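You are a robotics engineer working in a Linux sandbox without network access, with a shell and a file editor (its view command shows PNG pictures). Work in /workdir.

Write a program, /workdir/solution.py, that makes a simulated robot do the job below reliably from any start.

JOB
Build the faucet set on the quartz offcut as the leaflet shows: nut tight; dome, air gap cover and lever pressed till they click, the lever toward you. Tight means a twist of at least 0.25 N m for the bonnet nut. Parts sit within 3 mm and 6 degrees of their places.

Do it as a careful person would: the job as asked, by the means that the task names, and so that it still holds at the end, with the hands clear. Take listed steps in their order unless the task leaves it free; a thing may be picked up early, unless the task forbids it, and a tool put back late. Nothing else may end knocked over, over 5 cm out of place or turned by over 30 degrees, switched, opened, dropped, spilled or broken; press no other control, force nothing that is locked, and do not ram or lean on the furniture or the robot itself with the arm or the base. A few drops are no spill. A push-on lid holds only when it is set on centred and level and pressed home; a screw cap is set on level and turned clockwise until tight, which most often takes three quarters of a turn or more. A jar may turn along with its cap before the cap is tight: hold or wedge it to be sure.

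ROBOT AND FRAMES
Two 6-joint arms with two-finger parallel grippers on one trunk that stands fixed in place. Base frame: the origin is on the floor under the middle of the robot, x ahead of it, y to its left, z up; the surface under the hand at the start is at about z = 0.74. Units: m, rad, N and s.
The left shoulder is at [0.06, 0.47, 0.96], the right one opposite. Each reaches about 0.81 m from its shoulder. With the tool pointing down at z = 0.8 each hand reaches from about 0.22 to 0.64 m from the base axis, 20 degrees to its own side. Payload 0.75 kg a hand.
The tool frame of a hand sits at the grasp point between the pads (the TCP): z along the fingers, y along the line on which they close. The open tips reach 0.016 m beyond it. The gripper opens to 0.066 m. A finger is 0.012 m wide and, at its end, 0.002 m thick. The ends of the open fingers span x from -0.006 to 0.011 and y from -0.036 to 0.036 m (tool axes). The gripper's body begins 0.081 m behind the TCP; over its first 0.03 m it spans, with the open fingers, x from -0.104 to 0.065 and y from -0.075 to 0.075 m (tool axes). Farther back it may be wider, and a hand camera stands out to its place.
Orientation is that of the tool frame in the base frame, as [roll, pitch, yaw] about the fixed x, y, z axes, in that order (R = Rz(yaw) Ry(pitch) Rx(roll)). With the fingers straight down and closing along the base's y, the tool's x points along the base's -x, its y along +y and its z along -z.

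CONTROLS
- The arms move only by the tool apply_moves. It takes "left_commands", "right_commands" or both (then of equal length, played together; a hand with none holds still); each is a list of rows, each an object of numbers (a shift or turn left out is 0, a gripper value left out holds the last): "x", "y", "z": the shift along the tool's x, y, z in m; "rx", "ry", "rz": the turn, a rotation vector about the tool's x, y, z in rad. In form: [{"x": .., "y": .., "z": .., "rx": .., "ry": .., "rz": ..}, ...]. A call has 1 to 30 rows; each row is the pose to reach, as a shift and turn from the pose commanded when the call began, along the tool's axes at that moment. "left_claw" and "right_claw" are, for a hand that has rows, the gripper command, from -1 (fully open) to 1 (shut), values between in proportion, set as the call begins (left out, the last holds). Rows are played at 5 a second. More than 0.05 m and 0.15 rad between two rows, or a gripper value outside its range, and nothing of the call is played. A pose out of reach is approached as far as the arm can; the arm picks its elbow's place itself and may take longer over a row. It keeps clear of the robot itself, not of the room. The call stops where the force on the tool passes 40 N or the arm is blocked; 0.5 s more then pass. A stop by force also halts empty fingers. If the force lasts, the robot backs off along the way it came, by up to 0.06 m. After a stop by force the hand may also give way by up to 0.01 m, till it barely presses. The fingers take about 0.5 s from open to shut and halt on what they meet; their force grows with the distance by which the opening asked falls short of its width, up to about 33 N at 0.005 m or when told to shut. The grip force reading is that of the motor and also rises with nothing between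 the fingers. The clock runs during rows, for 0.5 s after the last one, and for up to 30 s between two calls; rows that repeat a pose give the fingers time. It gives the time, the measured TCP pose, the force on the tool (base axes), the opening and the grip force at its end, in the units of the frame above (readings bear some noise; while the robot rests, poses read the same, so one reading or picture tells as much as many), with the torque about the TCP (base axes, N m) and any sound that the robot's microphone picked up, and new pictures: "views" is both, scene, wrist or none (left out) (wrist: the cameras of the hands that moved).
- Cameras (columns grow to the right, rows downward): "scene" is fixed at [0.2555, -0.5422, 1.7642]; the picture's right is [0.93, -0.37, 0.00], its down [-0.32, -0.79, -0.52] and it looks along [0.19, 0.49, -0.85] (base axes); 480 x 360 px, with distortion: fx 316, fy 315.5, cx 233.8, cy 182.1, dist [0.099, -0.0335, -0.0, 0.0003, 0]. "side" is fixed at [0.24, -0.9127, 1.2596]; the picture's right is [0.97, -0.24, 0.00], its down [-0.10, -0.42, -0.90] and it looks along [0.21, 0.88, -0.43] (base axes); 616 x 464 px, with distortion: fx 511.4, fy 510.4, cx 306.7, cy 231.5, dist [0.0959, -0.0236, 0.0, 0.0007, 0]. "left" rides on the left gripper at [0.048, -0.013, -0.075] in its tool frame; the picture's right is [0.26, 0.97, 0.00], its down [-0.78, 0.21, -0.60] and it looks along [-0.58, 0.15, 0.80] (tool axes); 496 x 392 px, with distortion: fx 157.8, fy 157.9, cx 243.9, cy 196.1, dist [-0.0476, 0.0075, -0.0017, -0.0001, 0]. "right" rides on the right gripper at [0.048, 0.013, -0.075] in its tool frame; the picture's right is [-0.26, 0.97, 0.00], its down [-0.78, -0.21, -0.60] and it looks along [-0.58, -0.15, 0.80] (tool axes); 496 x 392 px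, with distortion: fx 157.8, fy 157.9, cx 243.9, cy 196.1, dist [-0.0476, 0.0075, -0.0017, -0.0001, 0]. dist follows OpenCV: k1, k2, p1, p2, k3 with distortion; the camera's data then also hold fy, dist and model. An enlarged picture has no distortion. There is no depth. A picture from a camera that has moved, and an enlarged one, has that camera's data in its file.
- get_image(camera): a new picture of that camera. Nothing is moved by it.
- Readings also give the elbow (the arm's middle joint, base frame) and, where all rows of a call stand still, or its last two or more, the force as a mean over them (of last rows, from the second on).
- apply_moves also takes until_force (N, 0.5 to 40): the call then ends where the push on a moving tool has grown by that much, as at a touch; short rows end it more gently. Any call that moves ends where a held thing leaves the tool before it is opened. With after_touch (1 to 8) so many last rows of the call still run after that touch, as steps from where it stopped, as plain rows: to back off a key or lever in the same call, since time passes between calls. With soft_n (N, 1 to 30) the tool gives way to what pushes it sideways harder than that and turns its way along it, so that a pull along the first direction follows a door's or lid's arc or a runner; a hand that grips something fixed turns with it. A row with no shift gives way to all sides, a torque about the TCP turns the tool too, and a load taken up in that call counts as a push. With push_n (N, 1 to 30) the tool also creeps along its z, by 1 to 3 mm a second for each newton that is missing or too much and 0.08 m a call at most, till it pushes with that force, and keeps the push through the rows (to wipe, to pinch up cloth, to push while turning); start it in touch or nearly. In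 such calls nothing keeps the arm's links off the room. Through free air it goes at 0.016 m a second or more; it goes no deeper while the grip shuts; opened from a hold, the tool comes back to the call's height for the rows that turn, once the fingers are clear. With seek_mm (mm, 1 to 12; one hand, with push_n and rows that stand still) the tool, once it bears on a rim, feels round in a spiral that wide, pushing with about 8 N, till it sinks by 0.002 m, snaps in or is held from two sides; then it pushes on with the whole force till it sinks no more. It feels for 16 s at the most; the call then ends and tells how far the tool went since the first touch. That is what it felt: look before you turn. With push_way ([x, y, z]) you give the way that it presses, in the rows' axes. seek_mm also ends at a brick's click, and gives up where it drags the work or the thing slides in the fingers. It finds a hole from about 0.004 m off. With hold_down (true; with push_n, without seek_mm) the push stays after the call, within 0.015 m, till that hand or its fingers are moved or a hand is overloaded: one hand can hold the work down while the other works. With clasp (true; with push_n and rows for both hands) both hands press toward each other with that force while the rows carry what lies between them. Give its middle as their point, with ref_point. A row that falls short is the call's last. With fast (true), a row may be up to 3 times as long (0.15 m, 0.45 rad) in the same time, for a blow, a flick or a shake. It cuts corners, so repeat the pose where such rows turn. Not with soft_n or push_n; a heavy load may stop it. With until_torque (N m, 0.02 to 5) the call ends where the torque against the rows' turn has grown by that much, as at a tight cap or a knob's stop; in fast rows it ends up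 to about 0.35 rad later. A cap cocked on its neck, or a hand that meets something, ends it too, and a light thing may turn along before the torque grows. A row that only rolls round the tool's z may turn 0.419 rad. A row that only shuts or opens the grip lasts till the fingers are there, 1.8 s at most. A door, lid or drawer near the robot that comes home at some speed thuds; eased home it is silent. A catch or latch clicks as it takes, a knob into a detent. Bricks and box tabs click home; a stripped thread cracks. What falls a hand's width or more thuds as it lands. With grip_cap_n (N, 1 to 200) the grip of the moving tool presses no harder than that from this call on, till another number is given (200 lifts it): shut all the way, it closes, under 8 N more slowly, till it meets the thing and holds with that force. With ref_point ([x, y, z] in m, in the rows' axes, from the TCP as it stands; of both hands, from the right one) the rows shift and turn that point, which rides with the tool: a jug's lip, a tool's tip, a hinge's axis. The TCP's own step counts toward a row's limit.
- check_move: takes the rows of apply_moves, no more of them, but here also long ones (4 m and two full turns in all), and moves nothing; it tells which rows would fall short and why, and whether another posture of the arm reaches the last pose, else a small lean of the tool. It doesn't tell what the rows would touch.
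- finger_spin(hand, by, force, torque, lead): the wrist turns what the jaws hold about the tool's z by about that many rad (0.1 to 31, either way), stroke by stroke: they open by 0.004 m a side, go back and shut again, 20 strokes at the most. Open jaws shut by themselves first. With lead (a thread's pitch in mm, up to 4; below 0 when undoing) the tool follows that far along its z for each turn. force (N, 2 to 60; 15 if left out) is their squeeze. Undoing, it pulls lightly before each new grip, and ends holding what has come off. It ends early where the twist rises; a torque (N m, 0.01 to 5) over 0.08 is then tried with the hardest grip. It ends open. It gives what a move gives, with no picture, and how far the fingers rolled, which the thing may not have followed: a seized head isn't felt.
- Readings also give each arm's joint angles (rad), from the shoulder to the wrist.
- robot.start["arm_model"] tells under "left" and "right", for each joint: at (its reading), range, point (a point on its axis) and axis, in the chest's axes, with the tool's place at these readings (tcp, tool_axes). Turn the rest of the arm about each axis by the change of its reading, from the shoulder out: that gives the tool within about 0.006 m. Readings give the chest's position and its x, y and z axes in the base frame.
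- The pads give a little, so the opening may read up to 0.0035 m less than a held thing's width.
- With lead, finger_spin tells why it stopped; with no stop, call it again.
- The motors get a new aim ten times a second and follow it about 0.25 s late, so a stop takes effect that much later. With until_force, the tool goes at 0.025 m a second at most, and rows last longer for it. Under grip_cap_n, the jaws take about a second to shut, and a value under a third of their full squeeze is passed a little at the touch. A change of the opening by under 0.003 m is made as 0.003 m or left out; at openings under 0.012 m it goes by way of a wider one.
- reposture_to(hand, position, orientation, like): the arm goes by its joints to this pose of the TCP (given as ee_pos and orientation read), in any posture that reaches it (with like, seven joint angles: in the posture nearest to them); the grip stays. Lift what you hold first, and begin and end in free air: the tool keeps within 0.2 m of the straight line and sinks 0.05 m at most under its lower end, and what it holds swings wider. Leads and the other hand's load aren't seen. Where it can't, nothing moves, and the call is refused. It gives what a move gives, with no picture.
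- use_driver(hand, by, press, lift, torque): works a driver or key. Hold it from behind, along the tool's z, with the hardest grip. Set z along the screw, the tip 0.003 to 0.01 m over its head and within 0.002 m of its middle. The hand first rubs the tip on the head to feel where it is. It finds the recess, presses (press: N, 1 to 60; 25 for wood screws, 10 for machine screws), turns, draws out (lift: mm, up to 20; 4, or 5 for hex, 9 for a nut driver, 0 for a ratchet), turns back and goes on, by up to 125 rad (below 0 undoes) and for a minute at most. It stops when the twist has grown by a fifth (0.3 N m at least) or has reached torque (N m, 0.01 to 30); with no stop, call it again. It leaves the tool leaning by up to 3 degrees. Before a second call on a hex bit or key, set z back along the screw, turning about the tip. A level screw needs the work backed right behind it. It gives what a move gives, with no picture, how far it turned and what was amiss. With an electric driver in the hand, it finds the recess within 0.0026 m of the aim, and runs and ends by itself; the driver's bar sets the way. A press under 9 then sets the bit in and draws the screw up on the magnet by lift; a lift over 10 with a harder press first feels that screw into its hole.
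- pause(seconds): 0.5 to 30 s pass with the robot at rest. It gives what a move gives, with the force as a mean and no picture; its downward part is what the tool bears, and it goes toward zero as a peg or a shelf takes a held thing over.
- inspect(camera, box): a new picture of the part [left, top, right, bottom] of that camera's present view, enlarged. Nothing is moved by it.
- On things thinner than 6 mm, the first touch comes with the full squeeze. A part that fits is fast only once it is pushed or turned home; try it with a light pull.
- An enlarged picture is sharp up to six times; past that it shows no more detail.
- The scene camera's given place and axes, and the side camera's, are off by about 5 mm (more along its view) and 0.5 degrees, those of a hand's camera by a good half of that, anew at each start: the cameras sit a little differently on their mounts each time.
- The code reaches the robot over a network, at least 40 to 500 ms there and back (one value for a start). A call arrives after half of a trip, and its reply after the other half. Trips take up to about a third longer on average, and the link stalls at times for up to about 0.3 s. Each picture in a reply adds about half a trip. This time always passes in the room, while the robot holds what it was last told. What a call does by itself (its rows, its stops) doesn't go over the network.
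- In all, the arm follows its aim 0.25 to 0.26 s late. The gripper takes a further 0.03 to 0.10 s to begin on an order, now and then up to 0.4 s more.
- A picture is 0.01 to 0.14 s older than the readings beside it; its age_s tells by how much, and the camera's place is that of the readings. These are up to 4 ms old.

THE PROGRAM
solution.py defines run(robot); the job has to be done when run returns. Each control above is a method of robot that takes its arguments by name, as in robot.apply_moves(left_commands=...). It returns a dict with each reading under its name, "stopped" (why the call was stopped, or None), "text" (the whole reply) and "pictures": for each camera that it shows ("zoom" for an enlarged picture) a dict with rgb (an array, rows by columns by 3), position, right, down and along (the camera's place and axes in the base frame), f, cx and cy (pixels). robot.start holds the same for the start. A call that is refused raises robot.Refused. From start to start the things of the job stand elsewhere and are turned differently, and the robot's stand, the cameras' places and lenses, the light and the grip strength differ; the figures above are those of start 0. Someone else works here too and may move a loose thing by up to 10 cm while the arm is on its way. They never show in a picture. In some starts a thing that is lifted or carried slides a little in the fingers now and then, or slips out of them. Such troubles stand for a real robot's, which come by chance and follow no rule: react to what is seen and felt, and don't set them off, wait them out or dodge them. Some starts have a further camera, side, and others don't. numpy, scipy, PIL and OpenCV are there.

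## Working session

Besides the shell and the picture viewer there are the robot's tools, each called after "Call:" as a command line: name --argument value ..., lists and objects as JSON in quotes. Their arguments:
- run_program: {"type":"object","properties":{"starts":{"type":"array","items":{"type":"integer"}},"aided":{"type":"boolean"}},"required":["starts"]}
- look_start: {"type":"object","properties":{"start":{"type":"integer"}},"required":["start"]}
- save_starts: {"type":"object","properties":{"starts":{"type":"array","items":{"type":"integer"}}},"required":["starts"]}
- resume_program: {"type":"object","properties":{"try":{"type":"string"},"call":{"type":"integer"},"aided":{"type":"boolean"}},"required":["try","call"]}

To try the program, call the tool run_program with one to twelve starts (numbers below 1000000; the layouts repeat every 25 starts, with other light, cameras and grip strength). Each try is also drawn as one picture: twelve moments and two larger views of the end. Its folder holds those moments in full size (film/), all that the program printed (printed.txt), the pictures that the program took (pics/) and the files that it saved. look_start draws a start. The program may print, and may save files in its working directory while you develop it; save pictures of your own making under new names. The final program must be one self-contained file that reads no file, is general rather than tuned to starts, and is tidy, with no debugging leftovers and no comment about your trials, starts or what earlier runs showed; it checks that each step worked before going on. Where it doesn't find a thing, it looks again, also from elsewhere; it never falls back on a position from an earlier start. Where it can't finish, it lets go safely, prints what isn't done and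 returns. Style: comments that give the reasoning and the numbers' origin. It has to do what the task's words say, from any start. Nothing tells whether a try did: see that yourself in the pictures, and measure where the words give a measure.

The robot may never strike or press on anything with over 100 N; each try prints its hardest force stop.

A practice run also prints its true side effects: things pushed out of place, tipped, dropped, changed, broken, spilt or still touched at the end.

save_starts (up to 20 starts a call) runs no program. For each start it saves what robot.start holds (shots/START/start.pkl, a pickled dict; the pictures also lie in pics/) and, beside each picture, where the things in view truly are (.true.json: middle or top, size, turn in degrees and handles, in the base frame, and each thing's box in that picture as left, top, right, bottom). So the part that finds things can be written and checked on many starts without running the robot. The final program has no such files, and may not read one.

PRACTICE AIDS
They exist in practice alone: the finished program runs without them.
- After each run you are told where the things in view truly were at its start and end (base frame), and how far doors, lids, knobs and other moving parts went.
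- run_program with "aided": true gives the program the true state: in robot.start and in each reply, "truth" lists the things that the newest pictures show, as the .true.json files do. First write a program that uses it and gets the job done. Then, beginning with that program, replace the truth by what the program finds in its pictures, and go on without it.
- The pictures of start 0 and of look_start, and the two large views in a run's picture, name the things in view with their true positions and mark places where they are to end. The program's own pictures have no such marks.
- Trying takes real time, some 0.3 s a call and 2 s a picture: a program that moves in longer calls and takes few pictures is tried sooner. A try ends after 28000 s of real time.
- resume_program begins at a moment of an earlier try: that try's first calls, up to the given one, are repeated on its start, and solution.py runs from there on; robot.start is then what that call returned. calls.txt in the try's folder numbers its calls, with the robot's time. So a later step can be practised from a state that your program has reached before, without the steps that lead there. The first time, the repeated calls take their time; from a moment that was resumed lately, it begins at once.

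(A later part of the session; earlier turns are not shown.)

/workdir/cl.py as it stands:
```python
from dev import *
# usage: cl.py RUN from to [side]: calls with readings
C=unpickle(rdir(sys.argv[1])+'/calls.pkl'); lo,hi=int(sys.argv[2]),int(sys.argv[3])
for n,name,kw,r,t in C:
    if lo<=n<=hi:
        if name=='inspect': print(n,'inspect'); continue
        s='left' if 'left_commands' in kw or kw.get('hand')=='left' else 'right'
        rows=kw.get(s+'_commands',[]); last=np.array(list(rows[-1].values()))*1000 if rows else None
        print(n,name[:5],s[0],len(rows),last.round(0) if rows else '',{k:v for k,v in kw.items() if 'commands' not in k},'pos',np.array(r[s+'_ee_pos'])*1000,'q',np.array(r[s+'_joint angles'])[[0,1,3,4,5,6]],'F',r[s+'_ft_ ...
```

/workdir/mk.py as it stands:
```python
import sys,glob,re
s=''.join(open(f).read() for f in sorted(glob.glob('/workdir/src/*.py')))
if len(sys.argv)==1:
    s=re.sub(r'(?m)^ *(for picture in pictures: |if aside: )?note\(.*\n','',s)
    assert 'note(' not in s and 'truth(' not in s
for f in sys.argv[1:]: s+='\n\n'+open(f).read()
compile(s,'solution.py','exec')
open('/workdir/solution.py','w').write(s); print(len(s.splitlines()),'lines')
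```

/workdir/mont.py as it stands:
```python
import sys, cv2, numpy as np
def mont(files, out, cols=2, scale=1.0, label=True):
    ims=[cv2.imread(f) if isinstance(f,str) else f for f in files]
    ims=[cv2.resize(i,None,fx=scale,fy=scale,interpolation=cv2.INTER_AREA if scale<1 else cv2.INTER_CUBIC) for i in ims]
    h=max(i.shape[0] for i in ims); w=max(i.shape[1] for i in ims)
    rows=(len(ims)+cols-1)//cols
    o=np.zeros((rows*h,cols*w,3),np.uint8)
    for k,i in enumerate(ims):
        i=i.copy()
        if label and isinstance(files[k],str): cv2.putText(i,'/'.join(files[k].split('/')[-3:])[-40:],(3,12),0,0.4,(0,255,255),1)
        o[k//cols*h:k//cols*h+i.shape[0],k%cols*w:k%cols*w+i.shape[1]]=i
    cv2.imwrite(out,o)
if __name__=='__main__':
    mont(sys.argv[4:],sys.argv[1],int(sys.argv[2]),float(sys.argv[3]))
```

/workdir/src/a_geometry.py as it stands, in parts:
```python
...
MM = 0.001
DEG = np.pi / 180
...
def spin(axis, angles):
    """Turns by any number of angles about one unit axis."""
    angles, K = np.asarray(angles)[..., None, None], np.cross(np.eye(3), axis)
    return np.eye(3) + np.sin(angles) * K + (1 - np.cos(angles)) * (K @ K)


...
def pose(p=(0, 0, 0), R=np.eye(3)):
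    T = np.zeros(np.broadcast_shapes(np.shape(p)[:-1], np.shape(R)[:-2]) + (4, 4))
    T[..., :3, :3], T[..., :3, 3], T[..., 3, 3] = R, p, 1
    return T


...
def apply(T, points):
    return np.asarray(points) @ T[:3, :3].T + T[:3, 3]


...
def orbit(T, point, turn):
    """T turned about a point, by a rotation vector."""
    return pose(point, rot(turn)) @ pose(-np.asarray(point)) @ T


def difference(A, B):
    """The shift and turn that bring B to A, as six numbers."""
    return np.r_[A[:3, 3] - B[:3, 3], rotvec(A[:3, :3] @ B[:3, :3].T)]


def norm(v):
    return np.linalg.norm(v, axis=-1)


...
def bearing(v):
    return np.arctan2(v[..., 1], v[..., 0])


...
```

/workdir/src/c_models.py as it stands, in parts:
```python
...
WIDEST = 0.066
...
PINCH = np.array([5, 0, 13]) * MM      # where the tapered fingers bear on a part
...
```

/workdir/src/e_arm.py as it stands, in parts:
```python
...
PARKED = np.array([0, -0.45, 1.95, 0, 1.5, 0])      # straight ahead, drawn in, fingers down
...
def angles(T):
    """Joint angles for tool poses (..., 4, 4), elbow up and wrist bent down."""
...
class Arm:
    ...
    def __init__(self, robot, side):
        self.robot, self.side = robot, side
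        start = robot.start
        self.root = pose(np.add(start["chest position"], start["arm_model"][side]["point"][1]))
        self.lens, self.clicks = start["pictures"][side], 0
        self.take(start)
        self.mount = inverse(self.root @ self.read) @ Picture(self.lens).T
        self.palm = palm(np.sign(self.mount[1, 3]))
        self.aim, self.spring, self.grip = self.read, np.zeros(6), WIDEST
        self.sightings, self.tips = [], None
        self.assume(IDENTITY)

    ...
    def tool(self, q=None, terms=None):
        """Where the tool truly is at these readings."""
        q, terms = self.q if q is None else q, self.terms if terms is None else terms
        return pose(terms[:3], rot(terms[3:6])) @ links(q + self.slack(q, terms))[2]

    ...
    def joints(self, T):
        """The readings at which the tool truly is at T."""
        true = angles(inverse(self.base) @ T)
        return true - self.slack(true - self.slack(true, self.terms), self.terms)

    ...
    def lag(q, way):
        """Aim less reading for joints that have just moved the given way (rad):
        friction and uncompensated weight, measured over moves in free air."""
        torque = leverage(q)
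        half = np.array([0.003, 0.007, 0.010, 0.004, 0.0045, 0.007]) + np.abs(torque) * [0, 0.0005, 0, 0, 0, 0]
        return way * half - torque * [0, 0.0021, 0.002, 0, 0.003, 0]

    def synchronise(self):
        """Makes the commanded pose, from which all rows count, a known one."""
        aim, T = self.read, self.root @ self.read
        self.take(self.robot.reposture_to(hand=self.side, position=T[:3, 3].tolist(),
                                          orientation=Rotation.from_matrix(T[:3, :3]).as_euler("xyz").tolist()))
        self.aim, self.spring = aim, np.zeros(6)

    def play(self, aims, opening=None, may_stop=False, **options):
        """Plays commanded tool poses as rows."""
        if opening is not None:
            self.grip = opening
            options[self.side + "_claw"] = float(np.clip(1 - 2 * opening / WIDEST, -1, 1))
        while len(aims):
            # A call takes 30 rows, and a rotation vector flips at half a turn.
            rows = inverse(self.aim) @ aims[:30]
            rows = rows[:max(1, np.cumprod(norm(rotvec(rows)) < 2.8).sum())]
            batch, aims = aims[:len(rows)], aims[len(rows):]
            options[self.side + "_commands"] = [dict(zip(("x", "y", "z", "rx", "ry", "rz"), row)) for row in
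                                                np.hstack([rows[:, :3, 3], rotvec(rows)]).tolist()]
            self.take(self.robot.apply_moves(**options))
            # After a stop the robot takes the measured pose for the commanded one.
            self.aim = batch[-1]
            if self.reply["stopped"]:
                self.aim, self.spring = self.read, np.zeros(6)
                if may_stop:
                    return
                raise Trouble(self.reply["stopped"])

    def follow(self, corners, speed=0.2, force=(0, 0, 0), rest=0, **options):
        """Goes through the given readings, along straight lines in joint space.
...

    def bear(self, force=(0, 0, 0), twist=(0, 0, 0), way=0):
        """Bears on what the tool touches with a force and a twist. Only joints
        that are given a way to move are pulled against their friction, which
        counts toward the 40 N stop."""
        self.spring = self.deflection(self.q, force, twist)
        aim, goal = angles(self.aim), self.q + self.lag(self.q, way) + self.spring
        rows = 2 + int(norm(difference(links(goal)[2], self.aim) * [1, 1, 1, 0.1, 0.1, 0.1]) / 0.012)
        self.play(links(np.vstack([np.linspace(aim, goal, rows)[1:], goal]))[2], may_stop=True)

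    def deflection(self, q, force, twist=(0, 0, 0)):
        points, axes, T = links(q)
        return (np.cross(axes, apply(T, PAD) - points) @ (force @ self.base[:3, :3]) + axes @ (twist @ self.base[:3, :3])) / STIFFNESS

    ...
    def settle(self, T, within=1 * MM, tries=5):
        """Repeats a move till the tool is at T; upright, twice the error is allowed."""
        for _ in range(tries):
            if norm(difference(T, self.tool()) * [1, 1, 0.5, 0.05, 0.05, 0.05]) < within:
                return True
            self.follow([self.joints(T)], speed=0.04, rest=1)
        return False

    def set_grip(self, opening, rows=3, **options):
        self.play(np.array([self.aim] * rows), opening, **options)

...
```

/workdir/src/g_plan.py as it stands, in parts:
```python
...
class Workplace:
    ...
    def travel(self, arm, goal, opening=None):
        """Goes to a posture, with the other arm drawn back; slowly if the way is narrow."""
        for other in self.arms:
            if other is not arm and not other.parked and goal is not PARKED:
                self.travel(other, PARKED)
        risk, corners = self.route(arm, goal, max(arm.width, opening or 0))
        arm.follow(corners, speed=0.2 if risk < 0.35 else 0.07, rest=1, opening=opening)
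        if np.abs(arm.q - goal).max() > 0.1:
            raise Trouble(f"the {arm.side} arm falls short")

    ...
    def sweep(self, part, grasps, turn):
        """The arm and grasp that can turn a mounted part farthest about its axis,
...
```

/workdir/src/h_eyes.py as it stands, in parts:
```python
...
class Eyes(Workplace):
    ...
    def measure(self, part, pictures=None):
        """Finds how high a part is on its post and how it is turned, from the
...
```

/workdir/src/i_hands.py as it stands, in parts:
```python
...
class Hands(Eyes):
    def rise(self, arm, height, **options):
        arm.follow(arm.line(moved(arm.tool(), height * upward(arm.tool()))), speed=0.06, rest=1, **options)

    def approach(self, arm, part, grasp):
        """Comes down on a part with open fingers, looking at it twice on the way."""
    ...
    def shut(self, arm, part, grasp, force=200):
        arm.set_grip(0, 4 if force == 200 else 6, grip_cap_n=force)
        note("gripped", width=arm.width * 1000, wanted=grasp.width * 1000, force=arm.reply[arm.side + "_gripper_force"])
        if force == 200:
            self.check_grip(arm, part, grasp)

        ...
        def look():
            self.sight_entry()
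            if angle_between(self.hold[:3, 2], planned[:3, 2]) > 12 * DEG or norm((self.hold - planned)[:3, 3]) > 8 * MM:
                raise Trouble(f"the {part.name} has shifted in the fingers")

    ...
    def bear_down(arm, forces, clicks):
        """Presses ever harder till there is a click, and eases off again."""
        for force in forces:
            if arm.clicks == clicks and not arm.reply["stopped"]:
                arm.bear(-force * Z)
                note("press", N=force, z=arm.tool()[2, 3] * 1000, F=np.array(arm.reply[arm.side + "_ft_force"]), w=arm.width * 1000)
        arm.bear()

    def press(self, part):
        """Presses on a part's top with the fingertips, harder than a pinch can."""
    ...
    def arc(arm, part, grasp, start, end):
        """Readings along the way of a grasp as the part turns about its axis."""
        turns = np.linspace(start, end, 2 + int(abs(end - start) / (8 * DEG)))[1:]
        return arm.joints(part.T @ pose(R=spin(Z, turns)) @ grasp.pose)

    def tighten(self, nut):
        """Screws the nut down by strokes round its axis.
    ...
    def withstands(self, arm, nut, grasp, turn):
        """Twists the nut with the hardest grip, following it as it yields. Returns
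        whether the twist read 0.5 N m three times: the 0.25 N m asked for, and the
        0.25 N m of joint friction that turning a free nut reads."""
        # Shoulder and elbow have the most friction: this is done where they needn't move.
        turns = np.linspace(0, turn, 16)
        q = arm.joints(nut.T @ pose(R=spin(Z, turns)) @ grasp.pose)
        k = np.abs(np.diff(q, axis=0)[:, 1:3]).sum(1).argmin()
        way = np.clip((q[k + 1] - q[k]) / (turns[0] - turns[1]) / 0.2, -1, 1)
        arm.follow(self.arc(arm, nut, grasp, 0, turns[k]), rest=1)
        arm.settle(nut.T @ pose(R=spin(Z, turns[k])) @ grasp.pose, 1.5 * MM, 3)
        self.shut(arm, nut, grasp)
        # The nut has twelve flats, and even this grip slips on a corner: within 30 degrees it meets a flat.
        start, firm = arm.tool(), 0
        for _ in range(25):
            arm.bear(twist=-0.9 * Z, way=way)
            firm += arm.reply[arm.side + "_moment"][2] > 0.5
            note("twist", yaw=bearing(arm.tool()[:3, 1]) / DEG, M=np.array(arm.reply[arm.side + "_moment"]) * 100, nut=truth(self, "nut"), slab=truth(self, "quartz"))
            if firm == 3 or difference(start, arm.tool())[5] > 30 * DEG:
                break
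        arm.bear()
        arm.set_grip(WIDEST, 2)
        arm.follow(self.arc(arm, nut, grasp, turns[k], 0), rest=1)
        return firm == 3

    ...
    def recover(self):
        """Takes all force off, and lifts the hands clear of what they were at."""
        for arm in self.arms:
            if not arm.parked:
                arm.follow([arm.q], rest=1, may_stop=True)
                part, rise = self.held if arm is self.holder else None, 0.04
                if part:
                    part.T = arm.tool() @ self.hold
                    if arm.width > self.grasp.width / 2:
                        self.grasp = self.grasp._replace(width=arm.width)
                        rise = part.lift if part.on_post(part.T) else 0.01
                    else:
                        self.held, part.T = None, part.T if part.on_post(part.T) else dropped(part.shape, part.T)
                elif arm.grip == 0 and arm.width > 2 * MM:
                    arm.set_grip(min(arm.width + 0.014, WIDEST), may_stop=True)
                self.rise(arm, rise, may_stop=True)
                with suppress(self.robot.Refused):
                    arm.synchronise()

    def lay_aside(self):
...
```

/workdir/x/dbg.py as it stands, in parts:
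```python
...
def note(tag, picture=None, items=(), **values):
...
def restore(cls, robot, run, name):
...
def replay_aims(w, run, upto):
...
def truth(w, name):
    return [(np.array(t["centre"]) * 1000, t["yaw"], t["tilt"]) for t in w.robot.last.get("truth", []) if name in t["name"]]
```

```bash
cd /workdir && python - <<'EOF'
import re
def sub(f,a,b,n=1):
    s=open(f).read(); assert s.count(a)>=1,(f,a); assert n!=1 or s.count(a)==1,(f,a,s.count(a)); open(f,'w').write(s.replace(a,b))
f='src/e_arm.py'
sub(f,"""        self.aim, self.spring, self.grip = self.read, np.zeros(6), WIDEST
""","""        self.aim, self.spring, self.grip, self.aim_known = self.read, np.zeros(6), WIDEST, False
""")
sub(f,"""        self.aim, self.spring = aim, np.zeros(6)

    def play""","""        self.aim, self.spring, self.aim_known = aim, np.zeros(6), True

    def play""")
sub(f,"""            # After a stop the robot takes the measured pose for the commanded one.
            self.aim = batch[-1]
            if self.reply["stopped"]:
                self.aim, self.spring = self.read, np.zeros(6)
""","""            self.aim = batch[-1]
            if self.reply["stopped"]:
                # The robot now aims at the pose in which it stopped, and may have sagged since.
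                self.aim, self.spring, self.aim_known = self.read, np.zeros(6), False
""")
sub(f,'''    def bear(self, force=(0, 0, 0), twist=(0, 0, 0), way=0):
        """Bears on what the tool touches with a force and a twist. Only joints
        that are given a way to move are pulled against their friction, which
        counts toward the 40 N stop."""
        self.spring = self.deflection(self.q, force, twist)
        aim, goal = angles(self.aim), self.q + self.lag(self.q, way) + self.spring
''','''    def bear(self, q, force=(0, 0, 0), twist=(0, 0, 0), way=0):
        """Bears on what the tool touches at the readings q, with a force and a
        twist. Only joints that are given a way to move are pulled against their
        friction, which counts toward the 40 N stop."""
        self.spring = self.deflection(q, force, twist)
        aim, goal = angles(self.aim), q + self.lag(q, way) + self.spring
''')
f='src/i_hands.py'
sub(f,"arm.bear(-force * Z)","arm.bear(arm.q, -force * Z)")
sub(f,"""        arm.bear()

    def press""","""        arm.bear(arm.q)

    def press""")
sub(f,"""                self.rise(arm, rise, may_stop=True)
                with suppress(self.robot.Refused):
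                    arm.synchronise()
""","""                self.rise(arm, rise, may_stop=True)
""")
sub(f,"""        start, firm = arm.tool(), 0
        for _ in range(25):
            arm.bear(twist=-0.9 * Z, way=way)
""","""        start, firm = arm.tool(), 0
        for _ in range(25):
            arm.bear(arm.q, twist=-0.9 * Z, way=way)
""")
sub(f,"""        arm.bear()
        arm.set_grip(WIDEST, 2)""","""        arm.bear(arm.q)
        arm.set_grip(WIDEST, 2)""")
f='src/g_plan.py'
sub(f,"""                self.travel(other, PARKED)
        risk""","""                self.travel(other, PARKED)
        if not arm.aim_known:
            with suppress(self.robot.Refused):
                arm.synchronise()
        risk""")
EOF
sed -n 1,60p dev.py; sed -n 1,30p runs/021_start207/printed.txt; ls runs/021_start207; python cl.py 021_start207 514 524 | cut -c1-330
```

```text
import glob,pickle,sys,time,json
for _f in sorted(glob.glob('/workdir/src/*.py')):
    exec(compile(open(_f).read(),_f,'exec'))
from mont import mont
SHAPES = {id(v): k for k, v in list(globals().items()) if isinstance(v, Shape)}
VERB=[0]
def note(tag,picture=None,items=(),**v):
    if VERB[0]: print(tag,v)
np.set_printoptions(precision=3,suppress=True,linewidth=200)
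def draw(pic,items,scale=2,text='',im=None,crop=None):
    im=cv2.resize(cv2.cvtColor(pic.rgb,cv2.COLOR_RGB2BGR),None,fx=scale,fy=scale,interpolation=cv2.INTER_CUBIC)
    cols=[(0,0,255),(0,255,0),(255,0,255),(255,255,0),(0,160,255),(255,0,0)]
    for k,(sh,T) in enumerate(items):
        _,px,nr,w,_=pic.contour(sh,T,limit=3000)
        for u in (px+0.5)*scale-0.5: cv2.circle(im,(int(u[0]*8),int(u[1]*8)),6,cols[k%6],-1,cv2.LINE_AA,3)
    if text: cv2.putText(im,text,(3,14),0,0.5,(0,255,255),1)
    return im
def load(run):
    L=pickle.load(open(f'/workdir/runs/{run}/log.pkl','rb')); out=[]
    for d in L:
        p=Picture(d); p.d=d; out.append(p)
    return out
def grid(pic,O,U,V,ur,vr,ppm=8,text=''):
    """picture resampled on the plane O+uU+vV (mm), with a grid"""
    u=np.arange(ur[0],ur[1],1/ppm); v=np.arange(vr[1],vr[0],-1/ppm)
    P=O+MM*(u[None,:,None]*U+v[:,None,None]*V)
    im=cv2.remap(cv2.cvtColor(pic.rgb,cv2.COLOR_RGB2BGR),pic.project(P).astype(np.float32),None,cv2.INTER_CUBIC); o=im.copy()
    for a in range(int(np.ceil(ur[0]/5))*5,int(ur[1]),5):
        x=int(round((a-ur[0])*ppm)); cv2.line(o,(x,0),(x,im.shape[0]),(0,0,255) if a%10==0 else (255,128,0),1)
    for a in range(int(np.ceil(vr[0]/5))*5,int(vr[1]),5):
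        y=int(round((vr[1]-a)*ppm)); cv2.line(o,(0,y),(im.shape[1],y),(0,0,255) if a%10==0 else (255,128,0),1)
    im=cv2.addWeighted(im,0.7,o,0.3,0)
    for a in range(int(np.ceil(ur[0]/10))*10,int(ur[1]),10): cv2.putText(im,str(a),(int((a-ur[0])*ppm)+1,im.shape[0]-3),0,0.35,(0,255,255),1)
    for a in range(int(np.ceil(vr[0]/10))*10,int(vr[1]),10): cv2.putText(im,str(a),(1,int((vr[1]-a)*ppm)-1),0,0.35,(0,255,255),1)
    cv2.putText(im,text,(30,12),0,0.45,(0,255,255),1)
    return im
from scipy.spatial import cKDTree
def coarse(pic,sh,T,reach=30,step=2):
    """shift across the view that puts the contour on edges"""
    _,px,nr,w,_=pic.contour(sh,T,limit=150)
    g=np.mgrid[-reach:reach+1:step,-reach:reach+1:step].reshape(2,-1).T
    dx=cv2.GaussianBlur(pic.dx,(0,0),1.5); dy=cv2.GaussianBlur(pic.dy,(0,0),1.5)
    at=px[None]+g[:,None]; a=sample(dx,at); b=sample(dy,at)
    nx,ny=nr[None,:,0,None],nr[None,:,1,None]
    ac=norm(a*nx+b*ny); al=norm(b*nx-a*ny)
    s=((ac-al)/(ac+al+0.015)*pic.inside(at))@w
    d=g[s.argmax()]; c=apply(T,sh.middle); z=(c-pic.eye)@pic.T[:3,2]
    return moved(T,pic.T[:3,:2]@d*z/pic.f)
def shapefit(build,P,free,obs,widths=(4,3,2,1.5,1.2),sig=1.0):
    """obs: list of [pic,T,prior,T0]"""
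    P=dict(P)
    for width in widths:
        sh=build(P); pert=[]
        for k in free:
            Q=dict(P); Q[k]+=0.002; s2=build(Q)
            i=cKDTree(np.c_[s2.edges[:,:3],1e-3*(s2.edges[:,6:9]+s2.edges[:,9:12])]).query(np.c_[sh.edges[:,:3],1e-3*(sh.edges[:,6:9]+sh.edges[:,9:12])])[1]
            d=(s2.edges[i,:3]-sh.edges[:,:3])/0.002; d[norm(d)>0.01]=0; pert.append(d)
        n=len(obs); m=len(free); rowsJ=[];W=[];O=[];S=[]
        H0=np.zeros((6*n+m,)*2); g0=np.zeros(6*n+m)
        for a,(pic,T,prior,T0) in enumerate(obs):
Stopped: the nut isn't to be found.
Not done: nut, dome, lever, air gap cover, soap pump
calls.pkl
calls.txt
cp_done0.pkl
cp_done1.pkl
cp_done2.pkl
cp_done3.pkl
cp_done4.pkl
cp_ready.pkl
film
film.png
log.pkl
notes.txt
pics
printed.txt
solution.py
start.pkl
514 apply r 6 [  1.   3.   1. 422. -12. 449.] {} pos [568.7 -58.7 902.5] q [ 0.871  0.984  0.686 -0.735  1.185  1.372] F [-12.1, -15.5, 1.5] M [0.02, 0.05, 0.15] w 0.0512  []
515 apply r 2 [-4.  1. -3. -7. -6.  4.] {'right_claw': -1.0} pos [569.2 -56.2 902.9] q [ 0.873  0.991  0.675 -0.738  1.185  1.377] F [6.7, 7.4, 2.2] M [-0.1, 0.15, -0.01] w 0.066  []
516 apply r 27 [   -9.    -9.     8. -1239.    42. -1340.] {} pos [574.3 -65.4 903.8] q [ 0.48   0.937  0.78   0.749  1.108 -1.293] F [-18.0, -7.7, 0.0] M [-0.1, -0.06, -0.15] w 0.066  []
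517 inspect
518 apply r 9 [-12.   8.  -5. 590. -44. 620.] {} pos [568.4 -63.1 901.7] q [ 0.667  0.667  1.304  0.072  0.377 -0.061] F [13.5, 9.8, -3.1] M [-0.13, 0.13, 0.05] w 0.066  []
519 apply r 3 [-10.  -2.  -4.   3. -16.   4.] {} pos [570.6 -62.6 908.1] q [ 0.667  0.663  1.293  0.056  0.382 -0.042] F [-0.1, 0.0, -5.4] M [-0.03, -0.18, 0.03] w 0.066  []
520 apply r 4 [0. 0. 0. 0. 0. 0.] {'grip_cap_n': 200, 'right_claw': 1.0} pos [570.7 -62.7 908.4] q [ 0.668  0.663  1.292  0.045  0.386 -0.026] F [2.5, 1.6, 0.6] M [0.2, -0.02, 0.13] w 0.051  []
521 apply r 3 [ 11. -11.   8.  18.  22.  79.] {} pos [570.9 -63.  908.3] q [0.668 0.663 1.292 0.037 0.386 0.017] F [-0.8, 0.8, -0.3] M [-0.8, -0.32, 0.09] w 0.051  []
522 apply r 2 [ 0. -0.  0.  2.  0. 35.] {} pos [570.9 -63.  908.3] q [0.67  0.663 1.292 0.026 0.384 0.054] F [2.6, 2.9, -0.1] M [-0.99, -0.39, 0.17] w 0.0512  []
523 apply r 2 [ 0.  0.  0.  4. -0. 27.] {} pos [571.1 -63.1 908.3] q [0.67  0.663 1.292 0.019 0.384 0.089] F [3.3, 4.7, 0.8] M [-0.93, -0.33, 0.1] w 0.0515  []
524 apply r 2 [-0. -0.  0.  3.  0. 28.] {} pos [571.4 -63.2 908.5] q [0.67  0.663 1.292 0.012 0.384 0.122] F [3.4, 4.9, 1.2] M [-1.0, -0.34, 0.08] w 0.0515  []
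```

```bash
cd /workdir && grep -n "aim_known" src/*.py && grep -n "bear(" src/*.py && sed -n 60,140p dev.py | grep -nE "^def |^class " ; python cl.py 021_start207 589 597 | cut -c1-260
```

```text
src/e_arm.py:95:        self.aim, self.spring, self.grip, self.aim_known = self.read, np.zeros(6), WIDEST, False
src/e_arm.py:194:        self.aim, self.spring, self.aim_known = aim, np.zeros(6), True
src/e_arm.py:212:                self.aim, self.spring, self.aim_known = self.read, np.zeros(6), False
src/g_plan.py:94:        if not arm.aim_known:
src/e_arm.py:243:    def bear(self, q, force=(0, 0, 0), twist=(0, 0, 0), way=0):
src/i_hands.py:130:                arm.bear(arm.q, -force * Z)
src/i_hands.py:132:        arm.bear(arm.q)
src/i_hands.py:197:            arm.bear(arm.q, twist=-0.9 * Z, way=way)
src/i_hands.py:202:        arm.bear(arm.q)
17:def hough(obs,at,rr,zr,ppm=8,text='',occl=None):
34:def side_grid(pic,T,at,ur,vr,ppm=8,text='',axis=Z):
38:def readT(p):
40:def pack(ims,out,W=1900):
51:class FakeRobot:
53:def things(n):
58:def truthpose(part,t,S):
63:def unpickle(path):
69:def shp(n): return globals()[n] if isinstance(n,str) else fingers(n[1])
70:def rdir(run): return sorted(glob.glob(f'/workdir/runs/{run}*'))[0]
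71:def logs(run,idx=None):
76:def slab_of(n):
79:def runstart(run): return int(run.split('start')[-1])
80:def truths(run):
589 apply r 2 [-4. -2.  1.  5. -7.  6.] {} pos [571.4 -62.4 917.6] q [ 0.665  0.648  1.299  0.07   0.375 -0.052] F [-11.7, -9.6, 0.6] M [0.07, -0.11, 0.02] w 0.0658  []
590 apply r 3 [ 8.  3.  3. -2. 11.  2.] {} pos [571.4 -62.7 914.6] q [ 0.665  0.651  1.307  0.068  0.358 -0.042] F [1.8, -0.2, 4.0] M [-0.13, 0.13, 0.04] w 0.0658  []
591 apply r 4 [0. 0. 0. 0. 0. 0.] {'grip_cap_n': 200, 'right_claw': 1.0} pos [571.7 -63.  914.3] q [ 0.665  0.651  1.307  0.068  0.356 -0.042] F [-0.1, 0.4, 5.5] M [-0.17, 0.24, 0.05] w 0.0517  []
592 apply r 4 [-23. -11. -14.   9. -51.  83.] {} pos [572.8 -63.5 915.4] q [0.663 0.649 1.307 0.07  0.354 0.017] F [0.5, 1.4, -9.5] M [0.01, -0.37, 0.17] w 0.0512  []
593 apply r 2 [-1. -1. -0. -1. -3. 62.] {} pos [573.7 -63.5 916.1] q [0.661 0.649 1.306 0.075 0.351 0.061] F [4.5, 5.4, -8.5] M [-0.34, -0.27, 0.41] w 0.051  []
594 apply r 2 [-1. -0.  0.  1. -4. 49.] {} pos [574.3 -63.7 917. ] q [0.661 0.649 1.306 0.075 0.349 0.105] F [4.3, 5.2, -9.2] M [-0.3, -0.37, 0.46] w 0.051  []
595 apply r 2 [-1. -0. -0. -2. -3. 42.] {} pos [579.5 -68.9 919.8] q [0.649 0.648 1.304 0.073 0.346 0.171] F [1.2, 0.1, -0.9] M [0.0, 0.02, -0.07] w 0.0372 stopped in row 2 (right hand): the held thing left the tool; the commanded pose is now the measured one 
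596 apply r 3 [-19.  -7. -10.   4. -36.  75.] {} pos [579.8 -69.3 920. ] q [0.649 0.648 1.304 0.075 0.346 0.188] F [4.8, 4.2, -7.0] M [-0.81, -0.56, 0.22] w 0.0372  []
597 apply r 2 [-0. -0. -0.  1. -1. 20.] {} pos [580.4 -69.5 920.3] q [0.649 0.646 1.304 0.065 0.344 0.223] F [2.4, 5.9, -8.0] M [-0.81, -0.76, 0.17] w 0.037  []
```

```bash
cd /workdir && cat > x/r11.py <<'EOF'
def variant(self, arm, nut, grasp, turn, ref, twist, n, dk=0):
    turns = np.linspace(0, turn, 16)
    q = arm.joints(nut.T @ pose(R=spin(Z, turns)) @ grasp.pose)
    k = np.clip(np.abs(np.diff(q, axis=0)[:, 1:3]).sum(1).argmin() + dk, 1, 14)
    way = np.clip((q[k + 1] - q[k]) / (turns[0] - turns[1]) / 0.2, -1, 1)
    arm.follow(self.arc(arm, nut, grasp, 0, turns[k]), rest=1)
    arm.settle(nut.T @ pose(R=spin(Z, turns[k])) @ grasp.pose, 1.5 * MM, 3)
    self.shut(arm, nut, grasp)
    note("VARIANT", ref=ref, twist=twist, k=k, way=way)
    start = arm.tool()
    for _ in range(n):
        wanted = orbit(start, 0 * Z, difference(arm.tool(), start)[5] * Z)
        stray = apply(arm.tool(), PINCH) - apply(wanted, PINCH)
        if norm(stray) > 4 * MM or arm.reply["stopped"]: break
        qq = arm.joints(wanted) if ref else arm.q
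        ww = np.clip((arm.joints(orbit(wanted, 0 * Z, -0.05 * Z)) - arm.joints(wanted)) / 0.05 / 0.2, -1, 1) if ref else way
        arm.bear(qq, twist=-twist * Z, way=ww)
        t = truth(self, "nut"); s = truth(self, "quartz")
        note("twist", yaw=difference(arm.tool(), start)[5] / DEG, stray=stray * 1000, M=np.array(arm.reply[arm.side + "_moment"]) * 100, w=arm.width * 1000, nut=[x[1] for x in t], slab=[x[1] for x in s])
    arm.bear(arm.q)
    arm.set_grip(WIDEST, 2, may_stop=True)
    arm.follow(self.arc(arm, nut, grasp, turns[k], 0), rest=1)
def run(robot):
    w = restore(Hands, robot, "021_start207", "done4"); replay_aims(w, "021_start207", 516)
    for a in w.arms: a.aim_known = True
    nut = w.parts[5]; nut.T = pose(69.4 * MM * Z); arm = w.arms[1]
    w.rise(arm, 0.06)
    w.measure(nut)
    def series(specs):
        arm, grasp, turn = w.sweep(nut, nut.handles, -150 * DEG)
        yaw = bearing(nut.T[:3, 0])
        w.approach(arm, nut, grasp)
        for spec in specs:
            w.measure(nut, [arm.look(nut.T[:3, 3], 0.065)])
            nut.T = pose(nut.T[2, 3] * Z, spin(Z, yaw))
            variant(w, arm, nut, grasp, turn, *spec)
            if not arm.aim_known:
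                w.rise(arm, 0.06); w.approach(arm, nut, grasp)
        w.rise(arm, 0.06)
    series([(1, 0.9, 20)])
    Hands.withstands = lambda *a: True
    w.measure(nut); w.tighten(nut); w.measure(nut)
    series([(1, 0.9, 20), (0, 0.9, 12), (1, 0.9, 20, 2), (1, 1.2, 15, 1), (1, 0.9, 20, -2), (1, 0.9, 20, -4), (1, 1.2, 15, -1)])
EOF
python mk.py x/dbg.py x/r11.py
```

```text
2314 lines
```

Call:
resume_program --try "021_start207" --call 516 --aided true

```text
start 207: the program crashed; ended at 1154 s after 59 calls; force stops 0; side effects: none; picture: runs/022_start207/film.png
truly, at the start (base frame, m): base ring middle [0.5, 0.15, 0.764], turned -90.0 degrees; bearing ring middle [0.5, 0.235, 0.762], turned -90.0 degrees; swivel spout middle [0.712, 0.219, 0.773], turned 87.0 degrees; bearing ring middle [0.5, 0.32, 0.762], turned -90.0 degrees; faucet cartridge middle [0.459, -0.042, 0.788], turned -153.0 degrees; soap pump middle [0.678, -0.464, 0.762], turned -176.0 degrees; bonnet nut middle [0.526, -0.35, 0.764], turned 83.0 degrees; dome cover middle [0.413, -0.379, 0.755], turned 148.0 degrees; faucet lever middle [0.685, -0.267, 0.77], turned 12.0 degrees; air gap cover middle [0.581, -0.494, 0.778], turned -21.0 degrees; quartz offcut middle [0.575, -0.065, 0.817], turned -90.0 degrees; faucet kit board middle [0.585, -0.065, 0.769], turned -90.0 degrees
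truly, at the end (base frame, m): base ring middle [0.574, -0.065, 0.812], turned 119.0 degrees; bearing ring middle [0.573, -0.066, 0.872], turned -61.0 degrees; swivel spout middle [0.49, -0.067, 0.862], turned -89.0 degrees; bearing ring middle [0.574, -0.066, 0.819], turned -149.0 degrees; faucet cartridge middle [0.572, -0.066, 0.895], turned -90.0 degrees; soap pump middle [0.678, -0.464, 0.762], turned -176.0 degrees; bonnet nut middle [0.574, -0.066, 0.888], turned -14.0 degrees; dome cover middle [0.412, -0.379, 0.755], turned 148.0 degrees; faucet lever middle [0.685, -0.267, 0.77], turned 12.0 degrees; air gap cover middle [0.581, -0.494, 0.778], turned -21.0 degrees; quartz offcut middle [0.574, -0.066, 0.817], turned -90.0 degrees; faucet kit board middle [0.585, -0.065, 0.769], turned -90.0 degrees; faucet leaflet middle [0.855, -0.09, 0.873], turned -90.0 degrees; polishing cloth middle [0.549, 0.475, 0.766], its own corners [[0.607, 0.551, 0.744], [0.565, 0.455, 0.742], [0.454, 0.549, 0.744], [0.65, 0.427, 0.751]], 21% lying open
Traceback (most recent call last):
  File "solution.py", line 2313, in run
    w.measure(nut); w.tighten(nut); w.measure(nut)
                    ~~~~~~~~~^^^^^
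  File "solution.py", line 2011, in tighten
    self.approach(arm, nut, grasp)
    ~~~~~~~~~~~~~^^^^^^^^^^^^^^^^^
  File "solution.py", line 1883, in approach
    raise Trouble(f"the hand doesn't get to the {part.name}")
<run_path>.Trouble: the hand doesn't get to the nut
```

```bash
cd /workdir; cat runs/022_start207/notes.txt | cut -c1-200; grep -B6 -A1 "doesn't get to" runs/021_start207/notes.txt | cut -c1-220 | head -40; grep -c "doesn't get to" runs/021*/notes.txt
```

```text
[519] #0 seat nut ev=9.99 slab=[-1.2 -1.   0.3 -1.6  2.4 -1.7]
[521] #1 seat nut ev=6.82 slab=[ 0.3  1.3  0.4 -4.4  6.3  2.3]
[521] #2 mounted nut ev=26.40 T=[ 0.2  0.1 68.2  0.5 -0.1 -1.7]
[521] #3 mounted nut ev=26.40 T=[ 0.2  0.1 68.2  0.5 -0.1 -1.7]
[523] #4 sight nut ev=18.36 like=1.47 off=[-0.2 -0.7  0.3  7.3  3.2 -6.6]
[525] #5 sight nut ev=20.06 like=1.21 off=[-0.3 -0.4  0.4 -6.  13.2 27.3]
[531] at grasp off=[ 0.3  0.4 -1.2 -0.7 -0.8  0.1]
[532] #6 seat nut ev=6.18 slab=[-0.8 -1.1  0.1 -1.8  4.5 -2.7]
[532] #7 mounted nut ev=10.21 T=[ 0.4 -0.8 69.   0.4 -0.6 -3.7]
[535] gripped width=51.00 wanted=52.70 force=32.40
[535] VARIANT ref=1 twist=0.90 k=7 way=[ 1.   0.1 -0.1 -1.   0.3  1. ]
[536] twist yaw=-1.40 stray=[0. 0. 0.] M=[-82. -69.  19.] w=51.00 nut=[26.00] slab=[-90.00]
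[537] twist yaw=-2.96 stray=[ 0.  -0.2 -0.1] M=[-69. -42.  13.] w=51.00 nut=[24.00] slab=[-90.00]
[538] twist yaw=-4.44 stray=[-0.1 -0.3 -0.1] M=[-69. -40.  14.] w=51.00 nut=[23.00] slab=[-90.00]
[539] twist yaw=-6.28 stray=[-0.  -0.4 -0.1] M=[-80.  -7.  12.] w=51.00 nut=[21.00] slab=[-90.00]
[540] twist yaw=-8.05 stray=[-0.2 -0.6  0.1] M=[-66.  -8.  12.] w=51.00 nut=[19.00] slab=[-90.00]
[541] twist yaw=-10.09 stray=[-0.1 -0.7  0.1] M=[-31. -40.  16.] w=51.00 nut=[17.00] slab=[-90.00]
[542] twist yaw=-12.20 stray=[-0.1 -0.7  0.1] M=[-30. -33.  16.] w=51.00 nut=[15.00] slab=[-90.00]
[543] twist yaw=-14.13 stray=[-0.1 -0.8  0. ] M=[-29. -33.  19.] w=51.00 nut=[13.00] slab=[-90.00]
[544] twist yaw=-16.21 stray=[ 0.1 -0.6  0. ] M=[-39. -22.  17.] w=51.00 nut=[11.00] slab=[-90.00]
[545] twist yaw=-18.61 stray=[ 0.2 -0.5  0. ] M=[-40. -27.  17.] w=51.00 nut=[9.00] slab=[-90.00]
[546] twist yaw=-20.69 stray=[ 0.1 -0.6  0.1] M=[-43. -10.  16.] w=51.00 nut=[6.00] slab=[-90.00]
[547] twist yaw=-22.89 stray=[ 0.2 -0.6  0.1] M=[-46. -12.  16.] w=51.00 nut=[4.00] slab=[-90.00]
[548] twist yaw=-25.27 stray=[-0.2 -0.8 -0.1] M=[-21. -18.  17.] w=51.00 nut=[2.00] slab=[-90.00]
[549] twist yaw=-27.76 stray=[-0.1 -0.9 -0.1] M=[-26. -27.  23.] w=51.00 nut=[-1.00] slab=[-90.00]
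[550] twist yaw=-30.18 stray=[-0.1 -0.8 -0.2] M=[-24. -18.  20.] w=51.00 nut=[-3.00] slab=[-90.00]
[551] twist yaw=-32.81 stray=[ 0.1 -0.7 -0.1] M=[-58.  13.  12.] w=51.00 nut=[-6.00] slab=[-90.00]
[552] twist yaw=-35.13 stray=[ 0.3 -0.6 -0.1] M=[-29.  -9.  25.] w=51.00 nut=[-8.00] slab=[-90.00]
[553] twist yaw=-37.37 stray=[ 0.1 -0.7 -0.1] M=[-43.   3.  25.] w=51.00 nut=[-10.00] slab=[-90.00]
[554] twist yaw=-39.57 stray=[ 0.2 -0.8 -0.1] M=[-37.  -8.  29.] w=51.00 nut=[-13.00] slab=[-90.00]
[555] twist yaw=-41.74 stray=[-0.1 -1.   0. ] M=[-42.  -8.  25.] w=51.00 nut=[-15.00] slab=[-90.00]
[561] #8 seat nut ev=10.50 slab=[-0.5 -0.5  0.2 -0.2  5.3  3.5]
[563] #9 seat nut ev=9.73 slab=[-0.3  0.2 -0.6  2.6  3.2 -7.2]
[563] #10 mounted nut ev=27.33 T=[ 0.3 -0.2 68.2 -0.6 -0.7 -2. ]
[563] #11 mounted nut ev=27.33 T=[ 0.3 -0.2 68.2 -0.6 -0.7 -2. ]
[563] sweep arm=right turn=-101.61 tilt=44.00
[566] #12 sight nut ev=18.01 like=1.45 off=[-0.1  0.8  0.1 26.1 11.4 10.9]
[568] #13 sight nut ev=19.36 like=1.18 off=[ -0.2  -0.4   0.5 -11.8  18.7 -81.4]
[575] at grasp off=[  2.9   1.2   4.    5.6 -12.1  -0.9]
[202] #75 identify missing=[]
[202]    plan legs=[(left  66 70 [0.00 0.00] -135 6.10 8.40)]
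[202]    plan legs=[(left makeshift 29 34 [-205.00 130.00] 90 3.60 1.20) (right  46 44 [0.00 0.00] 90 0.60 2.20)]
[204] #76 sight spout ev=11.82 like=1.21 off=[  1.2  -0.8  -2.3 -30.4  -8.3 -13.2]
[206] #77 sight spout ev=15.58 like=1.13 off=[-0.   0.7  1.8 15.7 -5.5  0.7]
[213] at grasp off=[-2.4  1.1 -4.3  3.6  5.2  1.3]
[213] TROUBLE what=the hand doesn't get to the spout
[220]    found shape=SPOUT like=1.23 ev=26.29 next=[] T=[135.9 283.9 -36.6  20.3 176.5]
--
[412] #144 mounted nut ev=26.04 T=[ -0.2   0.1  72.8   0.4   0.5 -45.8]
[412] #145 mounted nut ev=26.04 T=[ -0.2   0.1  72.8   0.4   0.5 -45.8]
[412] sweep arm=right turn=-101.61 tilt=44.00
[414] #146 sight nut ev=18.81 like=1.41 off=[ -0.3  -0.7   0.4   5.6  -4.3 -26.2]
[416] #147 sight nut ev=17.80 like=1.15 off=[ 0.  -0.2  0.1 -2.  15.3 35.6]
[423] at grasp off=[-0.6 -0.8 -7.3 -5.2  4.7 -5.8]
[423] TROUBLE what=the hand doesn't get to the nut
[428] #148 seat nut ev=9.67 slab=[-1.1 -1.5  0.2 -1.   3.2 -4.5]
runs/021_start205/notes.txt:0
runs/021_start207/notes.txt:2
runs/021_start214/notes.txt:0
runs/021_start215/notes.txt:0
runs/021_start217/notes.txt:0
runs/021_start218/notes.txt:0
runs/021_start220/notes.txt:0
runs/021_start221/notes.txt:2
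runs/021_start222/notes.txt:0
runs/021_start223/notes.txt:0
runs/021_start224/notes.txt:0
```

```bash
cd /workdir && python cl.py 022_start207 564 576 | cut -c1-230; python cl.py 021_start207 415 424 | cut -c1-230; python cl.py 021_start207 205 214 | cut -c1-230
```

```text
564 apply r 30 [  -21.    53.    78. -1327.   666. -1979.] {'right_claw': -1.0} pos [574.3 -67.6 972.3] q [ 0.485  0.841  0.733  0.684  1.161 -1.168] F [-4.9, -1.4, 1.6] M [-0.02, -0.08, -0.1] w 0.066  []
565 apply r 1 [0. 0. 0. 0. 0. 0.] {'right_claw': -1.0} pos [574.6 -67.4 966.4] q [ 0.485  0.848  0.737  0.688  1.155 -1.168] F [6.8, 4.7, 3.2] M [-0.17, 0.14, 0.01] w 0.066  []
566 inspect
567 apply r 6 [ 35.   3.  32. -28. -11.  14.] {'right_claw': -1.0} pos [573.8 -66.6 921.8] q [ 0.48   0.887  0.82   0.749  1.086 -1.265] F [-6.0, -2.1, 2.3] M [-0.06, -0.12, -0.01] w 0.066  []
568 inspect
569 apply r 3 [-6.  1. -3. 56. -1. 63.] {} pos [574.4 -68.3 912. ] q [ 0.487  0.86   0.899  0.742  1.007 -1.21 ] F [19.1, 8.1, -3.0] M [0.01, 0.08, 0.13] w 0.066  []
570 apply r 6 [ 19.   2.  19. -15.  13.   1.] {} pos [573.7 -68.5 901.9] q [ 0.489  0.86   0.934  0.759  0.972 -1.244] F [4.5, 1.7, 3.2] M [-0.09, 0.12, 0.07] w 0.066  []
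571 apply r 2 [-2. -1. -0. -2.  2.  1.] {} pos [572.5 -67.6 900.3] q [ 0.49   0.869  0.92   0.747  0.986 -1.23 ] F [-4.1, -2.9, 2.0] M [-0.1, 0.02, 0.05] w 0.066  []
572 apply r 2 [ -1.  -6.  -3.  16. -13.   8.] {} pos [575.1 -66.  902.8] q [ 0.49   0.874  0.904  0.752  0.986 -1.225] F [-16.2, -8.0, 0.0] M [0.0, -0.09, 0.07] w 0.066  []
573 apply r 3 [ -6.   2.  -9.   4.  -6. -16.] {} pos [574.1 -66.8 899.7] q [ 0.49   0.873  0.92   0.756  0.977 -1.232] F [18.0, 10.1, -3.4] M [0.04, 0.14, -0.1] w 0.066  []
574 apply r 3 [ -7.  -2.  -5.   5. -11.  -8.] {} pos [573.6 -68.1 903.5] q [ 0.489  0.866  0.92   0.756  0.986 -1.232] F [1.8, 0.7, -6.0] M [0.07, -0.04, -0.07] w 0.066  []
575 apply r 4 [10.  1. 13. -8. 11. 13.] {} pos [577.2 -66.  907.2] q [ 0.489  0.871  0.901  0.756  0.983 -1.232] F [-15.7, -9.1, 1.1] M [-0.03, -0.07, -0.02] w 0.066  []
415 apply r 5 [ 18.   2.  17.  30. -17.   2.] {'right_claw': -1.0} pos [574.3 -67.2 925.7] q [ 0.48   0.885  0.812  0.74   1.094 -1.236] F [21.0, 10.4, -2.1] M [-0.11, 0.1, 0.03] w 0.066  []
416 inspect
417 apply r 3 [ 15.  -4.  12. -43.   8.  -9.] {} pos [574.3 -65.5 920. ] q [ 0.476  0.923  0.757  0.75   1.136 -1.26 ] F [-18.2, -8.8, 0.2] M [-0.1, -0.08, -0.16] w 0.066  []
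418 apply r 5 [15.  0. 11. -1.  8. 17.] {} pos [574.9 -67.8 904.6] q [ 0.473  0.932  0.787  0.759  1.11  -1.285] F [-1.2, 0.3, 2.8] M [-0.14, 0.09, -0.01] w 0.066  []
419 apply r 3 [-11.  -0.  -6.   7. -13.  -7.] {} pos [576.3 -66.5 911.5] q [ 0.473  0.932  0.768  0.759  1.121 -1.267] F [-14.7, -7.9, -1.9] M [0.03, -0.22, 0.01] w 0.066  []
420 apply r 2 [ -2.   2.  -2.   5.  -0. -14.] {} pos [576.3 -66.7 910.8] q [ 0.473  0.934  0.77   0.761  1.119 -1.278] F [12.9, 6.0, -0.3] M [-0.01, 0.14, -0.09] w 0.066  []
421 apply r 2 [ 1.  1.  2. -2.  2. -1.] {} pos [575.2 -67.8 904.8] q [ 0.473  0.934  0.785  0.761  1.11  -1.285] F [18.6, 9.1, -0.6] M [-0.11, 0.1, 0.01] w 0.066  []
422 apply r 3 [-7. -1. -4.  2. -9.  3.] {} pos [575.5 -66.2 913.3] q [ 0.473  0.932  0.764  0.759  1.126 -1.269] F [-7.2, -4.2, -3.9] M [0.06, -0.12, -0.01] w 0.066  []
423 apply r 4 [ 18.   2.  14. -17.  19.  14.] {} pos [574.2 -67.5 900. ] q [ 0.475  0.934  0.801  0.764  1.1   -1.288] F [8.7, 4.5, 1.8] M [-0.08, 0.06, 0.1] w 0.066  []
424 apply r 2 [ 0.  0.  0.  0.  0. -0.] {} pos [574.  -67.4 899.8] q [ 0.475  0.934  0.801  0.764  1.1   -1.288] F [7.1, 4.1, 2.1] M [-0.08, 0.09, 0.06] w 0.066  []
205 apply l 6 [18. -2. 37. 35. -9.  3.] {'left_claw': 0.030303030303030276} pos [696.2 232.7 808.2] q [0.316 1.031 0.829 0.204 0.745 0.215] F [-18.3, 6.4, 3.9] M [0.05, 0.16, -0.02] w 0.032  []
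206 inspect
207 apply l 3 [  6.   1.   8. -21.   1.  -0.] {} pos [696.3 230.9 800.1] q [0.325 1.047 0.827 0.183 0.724 0.23 ] F [-12.2, 5.2, 3.2] M [0.05, 0.17, -0.06] w 0.032  []
208 apply l 3 [ 4. -1.  9.  2. -2.  2.] {} pos [696.3 226.8 788.1] q [0.332 1.072 0.817 0.178 0.709 0.234] F [-17.6, 5.8, 4.2] M [0.0, 0.19, -0.03] w 0.032  []
209 apply l 2 [ 2. -1.  0.  4.  8.  8.] {} pos [696.2 226.2 787.2] q [0.332 1.077 0.81  0.18  0.716 0.234] F [-10.6, 4.6, 2.2] M [0.05, -0.03, 0.04] w 0.032  []
210 apply l 3 [ -5.  -3.  -9.   5. -11.   1.] {} pos [692.  225.2 782.5] q [0.333 1.073 0.833 0.188 0.707 0.227] F [14.5, -4.5, -5.0] M [-0.03, 0.03, 0.07] w 0.032  []
211 apply l 3 [ -8.   3.  -4.  -6. -12. -12.] {} pos [692.4 225.8 784.3] q [0.333 1.072 0.827 0.18  0.714 0.232] F [1.2, 0.2, -4.8] M [0.02, 0.06, -0.11] w 0.032  []
212 apply l 3 [ 6.  3.  7.  0. 12.  5.] {} pos [694.9 224.1 789.8] q [0.333 1.072 0.812 0.19  0.721 0.222] F [-8.3, 1.2, 0.8] M [-0.05, 0.14, 0.08] w 0.032  []
213 apply l 3 [ 10.   6.   7. -14.  18. -12.] {} pos [692.5 226.5 783.3] q [0.333 1.072 0.831 0.183 0.707 0.23 ] F [6.5, -4.0, 0.6] M [0.05, 0.01, -0.03] w 0.032  []
214 apply l 2 [ 0.  0.  0. -0.  0. -0.] {} pos [692.4 226.6 783. ] q [0.333 1.072 0.833 0.183 0.707 0.23 ] F [6.1, -3.5, 1.4] M [0.03, 0.03, -0.06] w 0.032  []
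```

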